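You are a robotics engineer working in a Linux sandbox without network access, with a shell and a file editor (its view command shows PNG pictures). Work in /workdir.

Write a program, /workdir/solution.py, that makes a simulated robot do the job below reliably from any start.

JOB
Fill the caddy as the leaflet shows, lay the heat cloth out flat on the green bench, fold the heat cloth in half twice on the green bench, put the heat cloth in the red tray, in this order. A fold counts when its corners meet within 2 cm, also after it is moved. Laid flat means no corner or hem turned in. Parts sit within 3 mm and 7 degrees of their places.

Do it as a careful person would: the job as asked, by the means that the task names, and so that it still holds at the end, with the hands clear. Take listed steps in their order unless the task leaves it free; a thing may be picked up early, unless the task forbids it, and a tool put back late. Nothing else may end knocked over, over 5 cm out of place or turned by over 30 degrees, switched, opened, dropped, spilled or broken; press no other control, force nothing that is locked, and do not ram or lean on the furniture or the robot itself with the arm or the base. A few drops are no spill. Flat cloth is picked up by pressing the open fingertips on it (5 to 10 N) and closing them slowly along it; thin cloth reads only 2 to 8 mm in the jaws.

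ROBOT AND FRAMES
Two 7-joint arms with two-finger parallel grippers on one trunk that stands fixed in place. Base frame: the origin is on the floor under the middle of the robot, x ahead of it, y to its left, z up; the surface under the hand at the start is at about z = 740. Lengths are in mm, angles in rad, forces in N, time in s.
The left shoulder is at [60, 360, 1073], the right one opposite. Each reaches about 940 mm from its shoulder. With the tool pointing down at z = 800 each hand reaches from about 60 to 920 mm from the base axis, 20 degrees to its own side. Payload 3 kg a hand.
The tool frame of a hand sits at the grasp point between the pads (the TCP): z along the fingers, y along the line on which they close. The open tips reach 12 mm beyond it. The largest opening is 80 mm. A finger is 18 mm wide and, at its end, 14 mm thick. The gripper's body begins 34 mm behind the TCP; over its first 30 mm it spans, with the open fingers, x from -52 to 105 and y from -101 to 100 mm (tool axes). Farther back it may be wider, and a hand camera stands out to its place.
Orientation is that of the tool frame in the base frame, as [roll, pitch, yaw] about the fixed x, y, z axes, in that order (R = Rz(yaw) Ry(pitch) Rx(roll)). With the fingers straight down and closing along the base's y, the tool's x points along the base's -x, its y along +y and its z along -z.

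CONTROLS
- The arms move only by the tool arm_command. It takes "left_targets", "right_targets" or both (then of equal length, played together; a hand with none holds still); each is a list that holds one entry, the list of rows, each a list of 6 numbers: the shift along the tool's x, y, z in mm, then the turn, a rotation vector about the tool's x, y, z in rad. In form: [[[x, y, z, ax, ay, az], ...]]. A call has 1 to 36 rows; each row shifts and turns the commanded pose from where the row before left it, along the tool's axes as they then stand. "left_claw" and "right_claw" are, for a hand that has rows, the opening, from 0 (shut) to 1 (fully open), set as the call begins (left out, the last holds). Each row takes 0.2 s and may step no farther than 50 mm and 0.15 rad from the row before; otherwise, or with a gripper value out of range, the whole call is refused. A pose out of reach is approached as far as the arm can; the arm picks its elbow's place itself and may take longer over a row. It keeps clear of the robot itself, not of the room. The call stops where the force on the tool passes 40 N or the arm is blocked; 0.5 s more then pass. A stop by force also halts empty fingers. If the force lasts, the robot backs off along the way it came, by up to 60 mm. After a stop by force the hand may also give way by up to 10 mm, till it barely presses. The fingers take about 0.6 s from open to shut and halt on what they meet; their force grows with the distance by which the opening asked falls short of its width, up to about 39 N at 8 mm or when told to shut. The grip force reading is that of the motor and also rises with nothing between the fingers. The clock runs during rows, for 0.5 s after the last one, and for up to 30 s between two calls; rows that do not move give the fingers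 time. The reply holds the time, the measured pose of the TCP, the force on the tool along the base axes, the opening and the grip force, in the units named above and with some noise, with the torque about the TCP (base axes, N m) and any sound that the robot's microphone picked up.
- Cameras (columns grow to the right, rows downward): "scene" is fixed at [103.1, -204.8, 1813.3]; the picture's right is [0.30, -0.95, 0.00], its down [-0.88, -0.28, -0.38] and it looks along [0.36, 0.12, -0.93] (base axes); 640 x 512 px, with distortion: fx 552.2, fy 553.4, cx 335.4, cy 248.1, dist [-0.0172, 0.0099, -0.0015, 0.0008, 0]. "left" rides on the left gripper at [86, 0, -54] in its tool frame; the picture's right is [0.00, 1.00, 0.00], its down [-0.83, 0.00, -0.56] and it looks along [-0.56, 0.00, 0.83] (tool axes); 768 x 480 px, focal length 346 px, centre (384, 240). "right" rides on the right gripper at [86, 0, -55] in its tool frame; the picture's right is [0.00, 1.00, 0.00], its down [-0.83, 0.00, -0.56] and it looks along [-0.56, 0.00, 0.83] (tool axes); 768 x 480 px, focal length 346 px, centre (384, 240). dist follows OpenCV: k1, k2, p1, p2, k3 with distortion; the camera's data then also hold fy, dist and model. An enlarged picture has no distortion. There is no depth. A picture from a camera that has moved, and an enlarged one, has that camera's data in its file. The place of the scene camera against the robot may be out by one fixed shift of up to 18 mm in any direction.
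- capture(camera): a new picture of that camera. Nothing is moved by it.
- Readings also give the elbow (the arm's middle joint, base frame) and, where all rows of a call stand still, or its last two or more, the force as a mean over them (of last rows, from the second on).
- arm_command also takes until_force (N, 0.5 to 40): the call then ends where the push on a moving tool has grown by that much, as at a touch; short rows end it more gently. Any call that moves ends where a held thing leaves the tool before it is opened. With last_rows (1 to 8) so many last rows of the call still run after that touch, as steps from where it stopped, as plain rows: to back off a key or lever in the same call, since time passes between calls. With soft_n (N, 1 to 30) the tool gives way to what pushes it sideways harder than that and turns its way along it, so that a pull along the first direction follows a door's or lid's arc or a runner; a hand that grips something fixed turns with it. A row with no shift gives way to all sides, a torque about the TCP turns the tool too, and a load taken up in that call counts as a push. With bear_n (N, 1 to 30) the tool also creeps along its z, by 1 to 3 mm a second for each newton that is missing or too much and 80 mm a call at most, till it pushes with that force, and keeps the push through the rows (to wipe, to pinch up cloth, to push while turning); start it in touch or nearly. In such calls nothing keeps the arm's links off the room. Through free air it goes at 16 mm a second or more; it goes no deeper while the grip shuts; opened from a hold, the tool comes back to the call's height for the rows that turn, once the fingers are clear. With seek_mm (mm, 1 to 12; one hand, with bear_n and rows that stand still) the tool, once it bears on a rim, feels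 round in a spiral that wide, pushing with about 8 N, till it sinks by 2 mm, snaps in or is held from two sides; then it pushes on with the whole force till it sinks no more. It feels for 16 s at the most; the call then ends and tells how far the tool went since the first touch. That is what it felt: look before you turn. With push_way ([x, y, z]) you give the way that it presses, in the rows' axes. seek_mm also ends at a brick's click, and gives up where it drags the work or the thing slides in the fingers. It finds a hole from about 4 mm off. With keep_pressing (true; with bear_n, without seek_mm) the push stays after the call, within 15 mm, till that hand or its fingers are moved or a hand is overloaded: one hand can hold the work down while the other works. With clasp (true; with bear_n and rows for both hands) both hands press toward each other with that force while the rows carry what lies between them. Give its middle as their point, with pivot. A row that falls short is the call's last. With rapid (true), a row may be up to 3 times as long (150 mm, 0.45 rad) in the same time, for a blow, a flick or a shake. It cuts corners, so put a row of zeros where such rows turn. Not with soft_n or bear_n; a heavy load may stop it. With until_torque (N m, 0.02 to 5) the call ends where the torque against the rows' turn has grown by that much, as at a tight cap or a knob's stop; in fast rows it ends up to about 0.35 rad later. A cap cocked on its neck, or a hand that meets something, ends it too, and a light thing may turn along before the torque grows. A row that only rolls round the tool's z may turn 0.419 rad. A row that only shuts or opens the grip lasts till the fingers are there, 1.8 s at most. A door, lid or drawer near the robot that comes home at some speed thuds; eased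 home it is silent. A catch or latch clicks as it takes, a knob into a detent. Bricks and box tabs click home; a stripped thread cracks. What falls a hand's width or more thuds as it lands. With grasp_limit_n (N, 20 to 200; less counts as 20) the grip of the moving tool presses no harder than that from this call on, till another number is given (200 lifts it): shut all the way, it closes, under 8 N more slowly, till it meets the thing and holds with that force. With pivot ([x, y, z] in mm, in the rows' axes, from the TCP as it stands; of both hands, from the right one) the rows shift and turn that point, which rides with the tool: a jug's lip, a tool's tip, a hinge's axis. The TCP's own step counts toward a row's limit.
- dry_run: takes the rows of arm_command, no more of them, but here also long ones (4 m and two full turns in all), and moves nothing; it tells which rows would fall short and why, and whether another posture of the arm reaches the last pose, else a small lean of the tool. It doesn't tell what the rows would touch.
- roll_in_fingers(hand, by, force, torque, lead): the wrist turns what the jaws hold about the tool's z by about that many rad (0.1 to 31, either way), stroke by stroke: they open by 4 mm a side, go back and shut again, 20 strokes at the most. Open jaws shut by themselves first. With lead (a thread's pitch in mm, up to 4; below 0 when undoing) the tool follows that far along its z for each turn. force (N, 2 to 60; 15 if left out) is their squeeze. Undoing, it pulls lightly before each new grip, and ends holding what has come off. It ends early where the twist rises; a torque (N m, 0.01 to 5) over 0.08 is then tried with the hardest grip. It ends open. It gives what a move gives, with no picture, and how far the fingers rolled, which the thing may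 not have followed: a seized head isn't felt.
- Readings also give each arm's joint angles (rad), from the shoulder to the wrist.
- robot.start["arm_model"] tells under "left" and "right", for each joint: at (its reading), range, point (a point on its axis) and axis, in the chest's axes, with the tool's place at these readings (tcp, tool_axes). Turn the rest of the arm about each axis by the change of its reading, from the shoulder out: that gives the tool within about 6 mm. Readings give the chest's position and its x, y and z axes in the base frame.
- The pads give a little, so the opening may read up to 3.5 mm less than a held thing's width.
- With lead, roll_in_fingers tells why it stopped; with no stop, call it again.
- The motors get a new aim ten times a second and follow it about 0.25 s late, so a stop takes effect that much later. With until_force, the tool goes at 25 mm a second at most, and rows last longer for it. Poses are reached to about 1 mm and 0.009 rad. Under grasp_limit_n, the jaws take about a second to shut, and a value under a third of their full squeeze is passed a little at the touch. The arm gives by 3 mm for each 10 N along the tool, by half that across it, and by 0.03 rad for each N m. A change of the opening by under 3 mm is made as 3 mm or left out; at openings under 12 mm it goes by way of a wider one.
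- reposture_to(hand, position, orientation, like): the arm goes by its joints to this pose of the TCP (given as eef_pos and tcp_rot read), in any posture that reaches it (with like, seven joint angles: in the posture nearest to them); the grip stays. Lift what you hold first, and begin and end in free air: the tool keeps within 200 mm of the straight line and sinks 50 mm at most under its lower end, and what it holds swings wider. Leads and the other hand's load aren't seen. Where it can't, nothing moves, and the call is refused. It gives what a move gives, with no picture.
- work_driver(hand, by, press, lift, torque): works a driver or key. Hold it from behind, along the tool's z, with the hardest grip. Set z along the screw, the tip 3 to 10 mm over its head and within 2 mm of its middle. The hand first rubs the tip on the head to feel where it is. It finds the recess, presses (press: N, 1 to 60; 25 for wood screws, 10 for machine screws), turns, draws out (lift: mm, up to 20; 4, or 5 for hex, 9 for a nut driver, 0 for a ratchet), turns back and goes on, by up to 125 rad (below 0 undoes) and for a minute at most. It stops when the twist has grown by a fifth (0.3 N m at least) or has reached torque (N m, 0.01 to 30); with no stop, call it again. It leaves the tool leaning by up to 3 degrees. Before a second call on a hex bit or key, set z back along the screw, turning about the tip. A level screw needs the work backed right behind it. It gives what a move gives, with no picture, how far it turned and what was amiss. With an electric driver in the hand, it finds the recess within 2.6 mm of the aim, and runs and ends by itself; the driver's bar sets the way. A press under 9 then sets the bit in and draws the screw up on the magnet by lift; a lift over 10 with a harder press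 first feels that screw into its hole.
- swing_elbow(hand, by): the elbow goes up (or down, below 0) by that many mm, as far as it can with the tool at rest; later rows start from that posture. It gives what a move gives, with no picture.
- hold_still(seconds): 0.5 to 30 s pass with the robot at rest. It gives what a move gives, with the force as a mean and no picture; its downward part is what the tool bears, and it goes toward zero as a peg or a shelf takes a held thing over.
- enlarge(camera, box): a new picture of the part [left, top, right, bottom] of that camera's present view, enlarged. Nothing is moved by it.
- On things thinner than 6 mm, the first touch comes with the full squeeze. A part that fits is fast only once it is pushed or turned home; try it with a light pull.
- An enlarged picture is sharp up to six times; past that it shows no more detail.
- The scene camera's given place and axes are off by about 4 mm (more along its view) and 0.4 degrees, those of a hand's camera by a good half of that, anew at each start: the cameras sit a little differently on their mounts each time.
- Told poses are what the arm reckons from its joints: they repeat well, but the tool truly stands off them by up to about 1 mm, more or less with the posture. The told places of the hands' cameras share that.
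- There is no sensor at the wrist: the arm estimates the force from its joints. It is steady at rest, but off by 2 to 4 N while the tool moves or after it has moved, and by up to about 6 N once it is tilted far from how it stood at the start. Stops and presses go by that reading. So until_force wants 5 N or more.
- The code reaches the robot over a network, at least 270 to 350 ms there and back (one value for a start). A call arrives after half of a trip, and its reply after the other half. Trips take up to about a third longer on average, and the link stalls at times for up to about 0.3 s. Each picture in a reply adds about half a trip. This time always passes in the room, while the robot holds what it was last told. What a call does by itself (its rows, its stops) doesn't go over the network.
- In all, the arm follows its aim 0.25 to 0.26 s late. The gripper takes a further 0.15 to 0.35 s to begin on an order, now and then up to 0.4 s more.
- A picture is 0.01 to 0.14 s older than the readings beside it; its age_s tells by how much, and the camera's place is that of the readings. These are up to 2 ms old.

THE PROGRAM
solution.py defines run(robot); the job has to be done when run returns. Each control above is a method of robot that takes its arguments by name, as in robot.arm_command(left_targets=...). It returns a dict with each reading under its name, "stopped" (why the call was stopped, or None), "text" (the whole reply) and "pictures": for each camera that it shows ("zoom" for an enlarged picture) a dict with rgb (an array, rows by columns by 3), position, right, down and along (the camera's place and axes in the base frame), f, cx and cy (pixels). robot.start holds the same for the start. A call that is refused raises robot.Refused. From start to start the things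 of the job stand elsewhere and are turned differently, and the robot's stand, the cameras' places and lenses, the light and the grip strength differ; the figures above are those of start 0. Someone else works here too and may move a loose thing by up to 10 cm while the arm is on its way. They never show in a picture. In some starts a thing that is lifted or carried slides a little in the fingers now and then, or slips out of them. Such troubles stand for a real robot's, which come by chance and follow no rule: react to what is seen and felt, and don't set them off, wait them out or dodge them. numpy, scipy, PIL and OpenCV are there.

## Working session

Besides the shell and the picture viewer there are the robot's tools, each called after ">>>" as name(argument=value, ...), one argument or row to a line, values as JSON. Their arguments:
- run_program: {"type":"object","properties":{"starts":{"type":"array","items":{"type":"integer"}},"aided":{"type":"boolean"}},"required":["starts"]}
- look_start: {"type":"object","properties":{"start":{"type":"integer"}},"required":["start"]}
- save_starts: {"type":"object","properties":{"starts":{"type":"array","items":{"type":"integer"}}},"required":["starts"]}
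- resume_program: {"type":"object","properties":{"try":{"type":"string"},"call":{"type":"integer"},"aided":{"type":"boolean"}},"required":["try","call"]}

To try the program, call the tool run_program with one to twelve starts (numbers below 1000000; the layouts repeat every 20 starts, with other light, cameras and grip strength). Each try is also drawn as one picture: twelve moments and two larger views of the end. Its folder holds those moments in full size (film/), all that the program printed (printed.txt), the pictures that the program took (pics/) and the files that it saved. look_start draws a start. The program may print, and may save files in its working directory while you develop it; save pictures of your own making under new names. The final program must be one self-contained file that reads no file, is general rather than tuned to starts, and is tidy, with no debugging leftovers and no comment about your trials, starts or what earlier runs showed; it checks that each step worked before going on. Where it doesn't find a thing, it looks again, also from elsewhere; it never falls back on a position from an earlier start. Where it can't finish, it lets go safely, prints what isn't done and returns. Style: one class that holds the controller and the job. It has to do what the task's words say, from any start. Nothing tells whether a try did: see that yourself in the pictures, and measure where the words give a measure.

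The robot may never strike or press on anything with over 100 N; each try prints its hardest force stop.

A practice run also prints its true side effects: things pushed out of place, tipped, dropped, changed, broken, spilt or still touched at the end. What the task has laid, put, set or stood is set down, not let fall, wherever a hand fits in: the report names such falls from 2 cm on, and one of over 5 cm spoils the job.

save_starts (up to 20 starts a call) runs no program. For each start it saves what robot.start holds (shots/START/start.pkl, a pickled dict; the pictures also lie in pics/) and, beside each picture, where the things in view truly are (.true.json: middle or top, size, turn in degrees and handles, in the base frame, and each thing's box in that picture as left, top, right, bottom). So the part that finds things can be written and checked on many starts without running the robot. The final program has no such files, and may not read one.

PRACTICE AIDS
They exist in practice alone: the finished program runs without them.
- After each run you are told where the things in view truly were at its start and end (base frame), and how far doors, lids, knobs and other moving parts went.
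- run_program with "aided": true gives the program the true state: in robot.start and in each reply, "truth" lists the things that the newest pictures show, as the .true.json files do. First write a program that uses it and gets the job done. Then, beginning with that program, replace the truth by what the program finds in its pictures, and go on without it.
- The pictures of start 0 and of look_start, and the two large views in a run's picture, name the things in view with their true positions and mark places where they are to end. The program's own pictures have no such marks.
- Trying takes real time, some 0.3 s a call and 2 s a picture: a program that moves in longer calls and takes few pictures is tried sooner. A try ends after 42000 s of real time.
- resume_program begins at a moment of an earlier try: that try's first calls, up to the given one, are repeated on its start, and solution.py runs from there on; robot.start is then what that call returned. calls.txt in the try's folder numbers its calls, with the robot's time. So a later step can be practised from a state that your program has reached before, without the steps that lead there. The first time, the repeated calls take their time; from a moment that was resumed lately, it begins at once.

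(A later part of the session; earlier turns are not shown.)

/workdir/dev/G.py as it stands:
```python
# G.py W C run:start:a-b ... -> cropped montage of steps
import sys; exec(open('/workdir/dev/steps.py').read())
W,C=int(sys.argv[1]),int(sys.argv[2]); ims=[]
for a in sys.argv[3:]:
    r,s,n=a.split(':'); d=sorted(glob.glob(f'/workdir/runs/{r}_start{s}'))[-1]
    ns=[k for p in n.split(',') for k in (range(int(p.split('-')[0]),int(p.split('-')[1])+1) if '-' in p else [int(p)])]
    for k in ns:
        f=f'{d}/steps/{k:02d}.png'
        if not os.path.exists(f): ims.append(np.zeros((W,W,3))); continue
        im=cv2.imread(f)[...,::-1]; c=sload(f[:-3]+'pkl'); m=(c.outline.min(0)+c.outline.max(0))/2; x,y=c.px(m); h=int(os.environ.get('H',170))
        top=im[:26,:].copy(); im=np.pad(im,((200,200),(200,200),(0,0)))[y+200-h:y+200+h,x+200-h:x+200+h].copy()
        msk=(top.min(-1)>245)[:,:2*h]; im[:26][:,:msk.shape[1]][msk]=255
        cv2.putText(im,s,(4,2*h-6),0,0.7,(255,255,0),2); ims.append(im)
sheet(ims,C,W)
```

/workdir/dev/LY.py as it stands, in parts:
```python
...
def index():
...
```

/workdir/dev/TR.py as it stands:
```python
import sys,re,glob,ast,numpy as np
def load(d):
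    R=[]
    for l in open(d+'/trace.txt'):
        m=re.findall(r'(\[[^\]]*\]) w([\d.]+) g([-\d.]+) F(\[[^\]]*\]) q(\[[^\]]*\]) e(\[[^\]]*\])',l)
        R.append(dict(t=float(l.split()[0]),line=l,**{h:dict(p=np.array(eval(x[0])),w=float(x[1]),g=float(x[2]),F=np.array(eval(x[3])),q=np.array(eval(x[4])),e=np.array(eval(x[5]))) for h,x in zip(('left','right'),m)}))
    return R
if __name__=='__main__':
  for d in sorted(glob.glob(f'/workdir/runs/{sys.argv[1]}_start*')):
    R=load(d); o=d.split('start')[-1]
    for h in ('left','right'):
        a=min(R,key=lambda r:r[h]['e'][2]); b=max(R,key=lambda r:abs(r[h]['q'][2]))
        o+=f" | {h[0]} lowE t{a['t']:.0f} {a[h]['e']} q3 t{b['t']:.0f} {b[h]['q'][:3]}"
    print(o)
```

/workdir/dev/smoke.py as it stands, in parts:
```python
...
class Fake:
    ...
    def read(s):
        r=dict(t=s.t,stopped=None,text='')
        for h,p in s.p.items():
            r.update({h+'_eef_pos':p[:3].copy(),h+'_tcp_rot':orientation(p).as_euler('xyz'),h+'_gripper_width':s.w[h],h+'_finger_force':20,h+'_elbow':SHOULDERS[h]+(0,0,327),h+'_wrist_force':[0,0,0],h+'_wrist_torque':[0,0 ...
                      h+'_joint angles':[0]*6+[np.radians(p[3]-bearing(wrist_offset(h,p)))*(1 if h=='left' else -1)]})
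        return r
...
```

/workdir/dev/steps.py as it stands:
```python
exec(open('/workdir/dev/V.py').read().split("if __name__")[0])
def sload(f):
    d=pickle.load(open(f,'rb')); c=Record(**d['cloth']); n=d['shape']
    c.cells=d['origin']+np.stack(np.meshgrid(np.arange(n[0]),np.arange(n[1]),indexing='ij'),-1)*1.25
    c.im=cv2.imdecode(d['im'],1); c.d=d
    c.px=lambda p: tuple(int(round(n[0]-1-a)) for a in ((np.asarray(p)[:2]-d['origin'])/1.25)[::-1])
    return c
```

View /workdir/v/m.png

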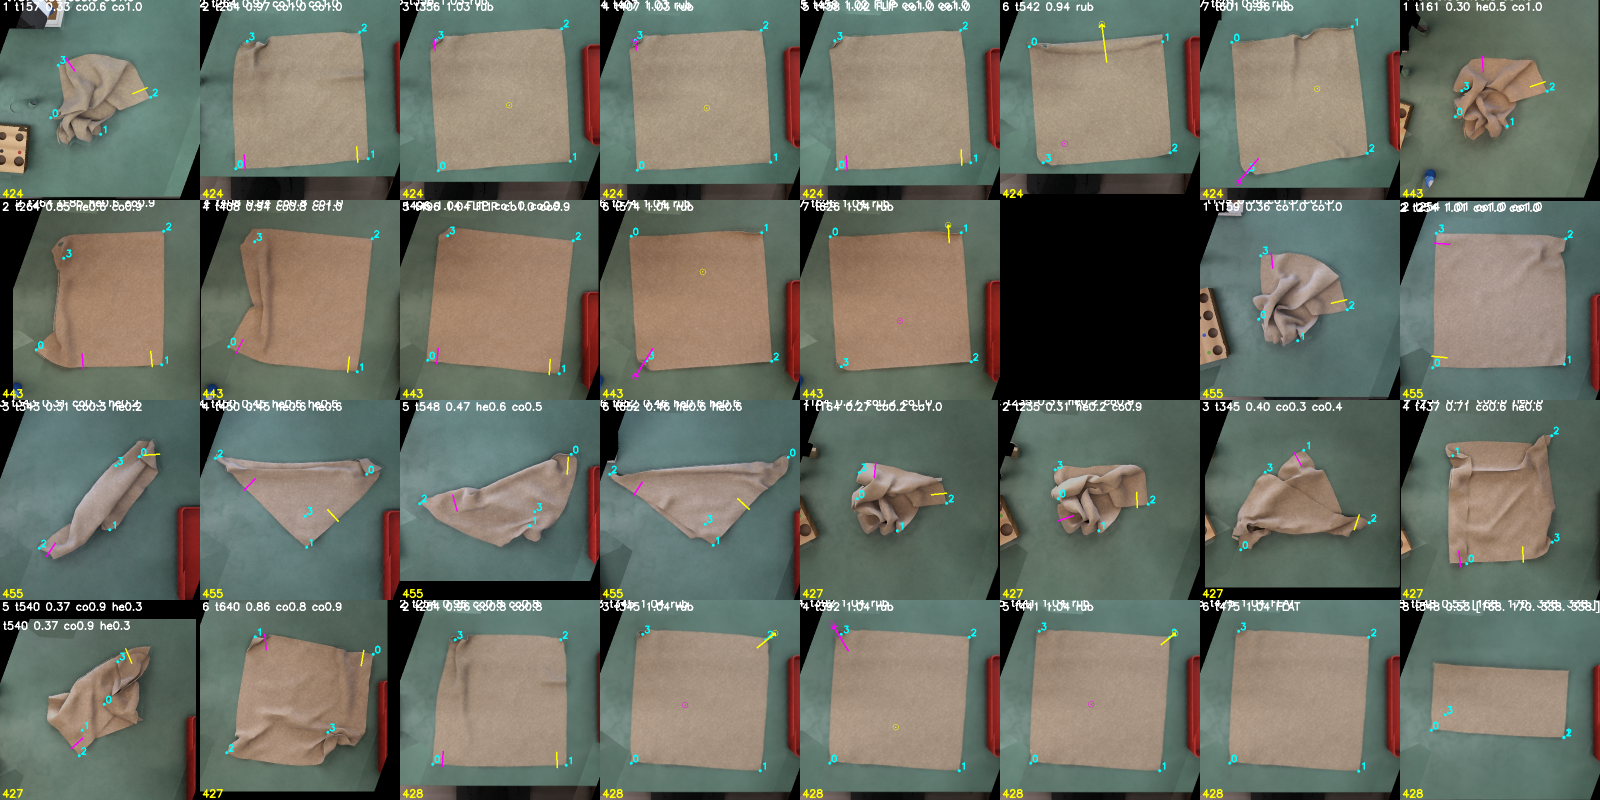

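```bash
cd /workdir && grep -E "ragged|flaws|FOLDED|halve to" runs/162_start428/log.txt | cut -c1-200; grep "STEP [3-7] " runs/162_start428/log.txt | cut -c1-130; sed -n '/STEP 2 /,/STEP 3 /p' runs/162_start455/log.txt | cut -c1-520 | head -12; grep -h "move (\[" runs/162_start{433,453}/log.txt | grep -v "left the tool" | cut -c1-330; for s in 423 430 433 447 450 453; do echo $s $(grep -E "ragged|FOLDED" runs/162_start$s/log.txt | awk '{if($2=="ragged")printf "%s/%s ", $(NF-1),$NF; else printf "| %s: ", $NF}'); done
```

```text
[144] flaws False [(([481., -24.]), 134, 29, 39, 'T', 0), (([548., 116.]), 106, 23, 27, 'T', 0), (([688.,  44.]), 116, 4, 5, '', 0), (([660., 106.]), 64, 3, 12, '', 0), (([ 622., -101.]), 97, 4, 4, ''
[241] flaws False [(([649., 113.]), 30, 7, 11, '', 0), (([693.,  76.]), 11, 29, 21, 'T', 0), (([697.,  95.]), 21, 25, 19, 'T', 0), (([ 690., -179.]), 10, 16, 13, '', 0)]
[331] flaws False [(([ 705., -216.]), 7, 14, 12, '', 0), (([718., 107.]), 15, 11, 4, '', 0)]
[379] flaws False [(([717., 108.]), 14, 15, 6, '', 0), (([ 710., -223.]), 1, 9, 9, '', 0)]
[428] flaws True [(([726., 110.]), 6, 15, 7, '', 1), (([ 710., -223.]), 1, 9, 10, '', 0)]
[475] flaws True [(([726., 109.]), 7, 15, 9, '', 1)]
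[487] halve to [570.   -30.    -2.82] {2, 3}
[548] FOLDED 330.0 True [168. 170. 338. 338.] [12.0, 7.0] ('', [2, 52])
[552] ragged 51 [ 480. -191.] -138 10.0 12.0
[556] ragged 52 [498. 141.] 132 8.48 7.0
[644] FOLDED 165.0 True [167. 168. 172. 174.] [20] ([[0, 0, 22], [-2, 2, 1], [1, 3, 3], [11, -19, 4]], [28])
[689] FOLDED 165.0 True [167. 168. 172. 176.] [19.0] ([[0, 0, 19], [-2, 1, 1], [1, 2, 3], [12, -19, 3]], [28])
[693] ragged 59 [573. 154.] 106 17.0 19.0
[794] FOLDED 165.0 True [166. 169. 172. 177.] [20] ([[0, 0, 24], [-3, 4, 5], [1, 3, 7], [-11, -18, 7]], [27])
[797] ragged 65 [ 610. -203.] 48 14.0 20
[345] STEP 3 [[394.0, 128.0, 744.0], [375.0, -195.0, 741.0], [703.0, -209.0, 755.0], [716.0, 99.0, 764.0]] {'right': (([ 682., -18
[392] STEP 4 [[394.0, 128.0, 745.0], [375.0, -195.0, 741.0], [709.0, -220.0, 749.0], [716.0, 99.0, 764.0]] {'left': (([676.,  82.,
[441] STEP 5 [[394.0, 128.0, 745.0], [375.0, -195.0, 741.0], [709.0, -220.0, 750.0], [724.0, 106.0, 758.0]] {'right': (([ 690., -1
[475] STEP 6 [[394.0, 128.0, 745.0], [375.0, -195.0, 741.0], [709.0, -220.0, 749.0], [724.0, 106.0, 758.0]] None
[487] STEP 7 [[394.0, 128.0, 745.0], [375.0, -195.0, 741.0], [709.0, -220.0, 749.0], [724.0, 106.0, 758.0]] {'right': (([ 545., -1
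[254] STEP 2 [[373.0, 81.0, 741.0], [381.0, -248.0, 751.0], [695.0, -251.0, 749.0], [709.0, 72.0, 741.0]] {'left': (([ 677.,   59.,  756., -184.,   24.,    2.]), 39), 'right': (([401.,  65., 754.,  -5.,   8.,  -2.]), 39)}
[254] kinds {'left': 'corner', 'right': 'corner'}
[256] move ('ELBOW', [('left', ([ 372.,  452., 1100.]), ([ 678.,   59.,  766., -184.,   24.,    2.]))])
[266] pinch [('left', (757.1), 2.5, 33.2), ('right', (755.2), 2.2, 32.8)]
[269] move (['left hand out of reach, approached as far as the arm can: row 6 (row 6: joint 1 at its end (1 is at the shoulder); short by 12.0 mm and 0.017 rad)'], [('left', ([ 664.,  -11., 1039., -181.,    1.,    0.]), ([ 530.,   38., 1120.,  -90.,   -1.,    0.])), ('right', ([ 407.,  -12., 1050.,   -2.,   -0.,    0.]), ([ 530., -218., 1120.,   90.,   -1.,    0.]))])
[273] move (['left hand out of reach, approached as far as the arm can: row 1 (row 1: joint 1 at its end (1 is at the shoulder); short by 34.0 mm and 0.0 rad)'], [('left', ([ 664.,  -10., 1046., -181.,    1.,    0.]), ([ 664.,  -11., 1120., -181.,    1.,    0.]))])
[279] reset_posture 
[285] one [ 685.56 -245.56  757.    -45.      0.      0.  ] [ 339.08  100.92 1210.    -45.      0.      0.  ]
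[320] cloth (([ 571.36, -140.35]), (0.30521120293847565))
[330] cloth (([ 570.25, -139.4 ]), (0.30634469696969696))
[330] flaws False [(([ 515., -175.]), 215, 14, 17, 'T', 0), (([ 615., -111.]), 210, 25, 27, 'T', 0), (([448., -70.]), 40, 31, 33, 'T', 0), (([437., -51.]), 30, 27, 31, 'T', 0), (([ 721., -237.]), 22, 11, 11, 'T', 0), (([ 668., -268.]), 17, 21, 21, 'T', 0), (([ 688., -264.]), 12, 19, 21, 'T', 0), (([438.,  21.]), 18, 10, 12, 'T', 0)]
[343] STEP 3 [[680.0, -218.0, 747.0], [498.0, -145.0, 741.0], [451.0, 32.0, 741.0], [658.0, -159.0, 741.0]] {'right': (([ 685., -250.,  753.,    3.,    0.,    2.]), 39), 'left': (([ 448.,    3.,  753., -123.,    0.,    2.]), 39)}
[508] move (['right hand out of reach, approached as far as the arm can: row 3 (row 3: joint 5, 6 at its end (1 is at the shoulder); short by 39.0 mm and 0.0 rad)'], [('right', ([ 386., -271.,  961.,   65.,  -22.,    0.]), ([ 400., -480., 1080.,   20.,    0.,    0.]))])
[510] move (['right hand out of reach, approached as far as the arm can: row 1 (row 1: joint 5, 6 at its end (1 is at the shoulder); short by 40.0 mm and 0.0 rad)'], [('right', ([ 386., -271.,  961.,   65.,  -22.,    0.]), ([ 386., -271., 1120.,   65.,  -22.,    0.]))])
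[578] move (['right hand out of reach, approached as far as the arm can: row 3 (row 3: joint 5, 6 at its end (1 is at the shoulder); short by 40.0 mm and 0.0 rad)'], [('right', ([ 386., -275.,  960.,   65.,  -22.,   -0.]), ([ 400., -480., 1080.,   20.,    0.,    0.]))])
[579] move (['right hand out of reach, approached as far as the arm can: row 1 (row 1: joint 5, 6 at its end (1 is at the shoulder); short by 40.0 mm and 0.0 rad)'], [('right', ([ 386., -275.,  960.,   65.,  -22.,   -0.]), ([ 386., -275., 1120.,   65.,  -22.,   -0.]))])
423 | 9]): 9.0/11.0 7.48/9.0 | [10]): 10.41/9.0 | [11]): 8.0/10.0
430 | 8]): 8.78/5.0 12.5/14.5 | [10]): 10.64/10.0
433 | 11]): 7.71/7.0 13.59/9.0 | [25]):
447 | 16]): 11.0/13.0 11.0/13.0 | [15]): 12.92/12.0
450 | 8]): 6.75/7.0 4.05/6.0 | [28]):
453 | 8]): 4.12/6.0 6.0/8.0 | [17]): 17.5/11.0 | [17]):
```

```bash
cd /workdir && cat > dev/WN.py <<'E'
import sys,glob; sys.path.insert(0,'/workdir/dev')
from TR import *
for run in sys.argv[1:]:
  for d in sorted(glob.glob(f'/workdir/runs/{run}_start*')):
    R=load(d)
    for h in ('left','right'):
        k=0
        for a,b in zip(R,R[1:]):
            w=abs(b[h]['q'][2])>1.3>=abs(a[h]['q'][2]); f=abs(b[h]['q'][4])>2.4>=abs(a[h]['q'][4])
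            if (w or f) and k<3: k+=1; print(d[-3:],h[0],'W' if w else 'F',int(b['t']),a[h]['p'].round().astype(int),a[h]['q'],'>',b[h]['p'].round().astype(int),b[h]['q'],int(b[h]['w']))
E
python dev/WN.py 162 160 | sed 's/  */ /g; s/\[ /[/g'; python - <<'E'
import pickle
s=pickle.load(open('/workdir/shots/0/start.pkl','rb'))
for h in ('left','right'):
    m=s['arm_model'][h]; js=m['joints'] if 'joints' in m else m
    print([j['range'] for j in js] if isinstance(js,list) else js['range'])
E
```

```text
423 r W 569 [400 -397 1080] [-0.7 -0.8 0.6 2.6 0.4 1.2 -0.8] > [452 -191 880] [-1.2 -0.5 1.7 2.6 0.8 0.7 0.2] 36
430 r W 657 [576 -111 758] [1. 0.9 -0.7 1.7 0.8 1.2 -3.2] > [436 -112 1020] [2.8 0.7 -2. 2.7 0.7 0.6 -3. ] 5
430 r W 667 [685 -485 1018] [0.6 1.1 -1.3 1.3 0.8 1.9 -0.6] > [685 -565 995] [0.8 1.5 -1.4 1.5 0. 1.3 0.1] 4
430 r W 698 [386 -217 774] [-0.5 0.5 0.7 2.9 -0. -0.4 -1. ] > [386 -218 900] [-1.9 0.4 2. 3. -0.4 0.1 -0.6] 18
433 r F 508 [386 -272 900] [-0.1 0.1 0. 2.6 -2.3 -0.5 1.1] > [386 -271 961] [1.3 -0.2 -1.2 2.5 -2.8 -0.6 1.8] 79
435 r W 357 [382 -69 759] [-0.7 1.4 1.2 2.6 -2.1 1.4 2. ] > [522 -74 1020] [-0.6 1.4 1.8 1.8 -1. 1.8 1.3] 5
435 r W 384 [707 -639 860] [-0.8 1.3 1. 1.2 -1.7 1.9 0.5] > [531 -89 1199] [-0.8 0.9 1.9 1.7 -0.9 1.7 1.1] 4
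450 r W 556 [386 -222 774] [-0.5 0.5 0.7 2.9 -0. -0.4 -1. ] > [386 -223 900] [-2. 0.4 2. 3. -0.4 0.2 -0.6] 17
453 r F 577 [386 -277 901] [-0.1 0.1 -0. 2.6 -2.3 -0.5 1.1] > [386 -275 960] [1.3 -0.2 -1.2 2.5 -2.9 -0.6 1.8] 79
455 l W 254 [400 329 1080] [0.1 -0.7 -0. 2.7 -0. 1.1 -0.6] > [677 60 878] [2.5 -1.2 -1.8 1.9 -1.7 1.1 -1.9] 39
401 l W 653 [622 -76 859] [-0.1 1.2 1.1 1.4 -1.1 1.2 -1.1] > [533 -113 1120] [-0.3 0.8 1.5 1.6 -0.7 1.3 -0.3] 3
403 l W 672 [370 -29 1022] [1.1 -0.1 -0.2 2.4 0.1 0.8 -0.7] > [579 -29 824] [2.9 -1. -2.1 1.8 -1. 0.8 -0.4] 2
404 r W 578 [260 -65 1016] [1.4 -0.8 -0.6 3. -0.4 0.6 -0.4] > [261 -66 783] [2.9 -0.8 -1.9 2.9 0.9 -0.6 -1.8] 4
405 l W 1143 [541 -68 900] [-0. 0.7 0.9 1.8 -0.7 0.9 -1.8] > [401 330 1080] [-2.2 0.9 2.4 2.6 -0.6 1.3 -0.1] 0
406 l W 1167 [577 -70 758] [-0.2 1.5 1.2 1.6 -1.4 1.2 -0.8] > [576 -70 860] [-0.3 1.3 1.4 1.6 -1.3 1.3 -0.8] 5
406 l W 1219 [648 -56 900] [-0.3 1.2 1.3 1.5 -1.2 1.2 -0.4] > [560 151 1136] [-0.6 0.8 1.4 1.4 -0.4 2. 0.8] 80
406 l W 1229 [702 -42 1130] [-0.2 1. 1.2 1.1 -0.1 1.3 1.8] > [495 33 1130] [-1.2 0.7 1.8 2.2 0.1 0.9 1.8] 80
410 l W 1247 [370 -60 1021] [0.7 -0.1 0.2 2.3 0.1 0.8 -0.7] > [644 -56 766] [2.9 -1.7 -1.7 1.4 -1.7 1.3 -0.4] 5
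410 r W 802 [400 -446 1081] [-0.7 -0.7 0.4 2.6 0.2 1.2 -0.8] > [411 -56 880] [-1.1 -0.4 1.9 2.5 0.6 0.7 0.2] 39
410 r W 869 [394 -260 768] [-1.3 1. 1.2 2.7 -1.6 0.9 -0.3] > [393 -261 900] [-1.6 1. 1.7 2.8 -1.2 1.1 -0.5] 0
412 r W 700 [402 -396 1081] [0.4 -0.7 -0.4 2.6 -0.3 1.2 -0.2] > [594 -245 880] [2.1 -0.9 -1.8 2.2 -1.1 1. -2.2] 0
413 l W 922 [330 -145 860] [0.3 0.6 0.8 2.1 -0.6 0.7 0.5] > [449 -73 1120] [-1. 0.2 1.8 2. -0.1 0.9 -0.2] 2
413 l W 992 [429 59 1130] [-0.7 -0.5 0.9 2.3 1.2 1.5 1.1] > [499 -83 1136] [-1.3 -0.4 1.7 1.8 1. 1.3 1.4] 80
413 r W 907 [361 -289 881] [0.8 -0.4 -0.8 3. -0.4 0.4 -1.3] > [360 -290 765] [2.7 -0.3 -2.6 3. 0.1 -0.1 -1.7] 38
[[-2.86234, 2.86234], [-1.72788, 1.72788], [-2.86234, 2.86234], [0.10472, 3.03687], [-2.86234, 2.86234], [-0.57596, 3.12414], [-3.64774, 2.07694]]
[[-2.86234, 2.86234], [-1.72788, 1.72788], [-2.86234, 2.86234], [0.10472, 3.03687], [-2.86234, 2.86234], [-0.57596, 3.12414], [-3.64774, 2.07694]]
```

```bash
cd /workdir && cat > dev/HB.py <<'E'
import sys,glob,re,numpy as np
for r in sys.argv[1:]:
  for d in sorted(glob.glob(f'/workdir/runs/{r}_start*')):
    L=open(d+'/log.txt').read().split('\n'); h=None
    for i,l in enumerate(L):
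        m=re.match(r'\[\d+\] STEP (\d+) (\[\[.*?\]\])',l)
        if m: st=m[1]; T=np.array(eval(m[2]))
        if ' flaws ' in l: fl=re.findall(r"\]\), (\d+, \d+), \d+, '(T?)'",l)
        if 'halve to' in l and h is None:
            I=eval(l[l.index('{'):]); h=(st,(T[:,2]-741).astype(int).tolist(),sorted(I),[a+b for a,b in fl])
        if 'FOLDED 330' in l:
            m=re.match(r'\[\d+\] STEP (\d+) (\[\[.*?\]\])',L[i+1]); X=np.array(eval(m[2])); H=re.findall(r'(\d+)\]\)$',l)
            rg=[x.split()[-2][:4] for x in L[i:i+6] if 'ragged' in x]
            if H and int(H[0])>=14: print(d[-12:].replace('_start',':'),h,'H',H[0],m[1],(X[:,2]-741).astype(int).tolist(),rg)
            break
E
python dev/HB.py 155 156 158 160 162
```

```text
155:325 ('14', [8, 9, 0, 11], [1, 2], ['0, 12', '0, 10', '4, 9']) H 17 15 [11, 0, 0, 16] ['12.1', '8.0']
155:327 ('12', [6, 18, 8, 4], [0, 1], ['4, 15', '1, 11', '0, 10']) H 28 13 [0, 0, 3, 7] ['13.9', '8.0']
155:330 ('17', [10, 9, 7, 10], [0, 1], ['0, 15', '1, 13', '3, 11']) H 15 18 [0, 0, 10, 13] ['12.0', '10.0']
156:336 ('15', [5, 13, 4, 13], [2, 3], ['0, 15', '5, 10']) H 15 16 [6, 15, 0, 0] ['13.0', '5.0']
156:337 ('13', [9, 0, 0, 18], [2, 3], ['5, 19', '0, 9']) H 49 14 [13, 2, 0, 0] []
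156:339 ('7', [0, 0, 0, 0], [1, 2], []) H 14 8 [3, 5, 1, 1] ['8.49', '9.0']
156:340 ('14', [9, 11, 0, 14], [2, 3], ['4, 11', '0, 11', '1, 10']) H 30 15 [15, 15, 2, 0] ['13.0', '17.0']
156:341 ('5', [0, 0, 1, 5], [0, 1], []) H 27 6 [0, 2, 0, 4] ['7.12', '4.12']
158:352 ('4', [0, 0, 0, 0], [0, 3], []) H 29 5 [0, 2, 0, 0] ['6.3', '28.0']
160:407 ('11', [9, 5, 0, 0], [1, 2], ['0, 10']) H 16 12 [16, 0, 7, 7] ['13.0', '12.3']
160:409 ('6', [7, 3, 0, 8], [2, 3], []) H 56 7 [2, 5, 0, 3] []
162:428 ('7', [4, 0, 8, 17], [2, 3], ['7, 15']) H 52 8 [0, 1, 0, 1] ['10.0', '8.48']
162:447 ('8', [1, 13, 6, 0], [2, 3], ['3, 13']) H 16 9 [13, 15, 0, 10] ['11.0', '11.0']
```

```bash
cd /workdir && H=260 python dev/G.py 260 6 155:327:12,13 156:340:14,15 156:341:5,6 158:352:4,5 160:409:6,7 156:337:13,14; for a in 155_start327 156_start340 156_start341 158_start352 160_start409 156_start337; do grep -m1 -A2 "halve to" runs/$a/log.txt | tail -2 | cut -c1-150; grep -m1 "FOLDED 330" runs/$a/log.txt | cut -c1-60; done
```

```text
[978] pinch [('right', (754.6), 2.6, 22.3), ('left', (757.6), 2.3, 22.1)]
[998] ironed ('', [11, 28]) [0.0, 0.0]
[1020] FOLDED 330.0 True [167. 170. 341. 341.] [13.0, 10.0] 
[1155] pinch [('right', (754.1), 2.9, 10.2), ('left', (754.8), 2.5, 24.6)]
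[1175] ironed ('', [14, 30]) [0.0, 0.0]
[1198] FOLDED 330.0 True [167. 168. 336. 340.] [15.0, 19.0] 
[597] pinch [('right', (754.6), 2.6, 17.0), ('left', (755.1), 2.6, 23.4)]
[616] ironed ('', [6, 27]) [0.0, 0.0]
[639] FOLDED 330.0 True [166. 169. 332. 339.] [8.0, 5.0] (''
[626] pinch [('right', (755.0), 2.7, 20.2), ('left', (755.8), 2.3, 38.7)]
[645] ironed ('', [5, 28]) [2.0, 0.0]
[667] FOLDED 330.0 True [162. 171. 335. 337.] [8.0, 4.0] (''
[519] pinch [('right', (755.9), 2.5, 29.2), ('left', (755.9), 2.5, 29.6)]
[545] ironed ('', [9, 56]) [0.0, 0.0]
[568] FOLDED 330.0 False [149. 169. 296. 340.] [14.0, 11.0] 
[1065] pinch [('right', (753.8), 3.0, 5.5), ('left', (755.7), 2.5, 28.8)]
[1069] pinch [('right', (753.8), 2.6, 29.0)]
[1112] FOLDED 330.0 False [166. 171. 340. 352.] [6.0, 14.0] 
```

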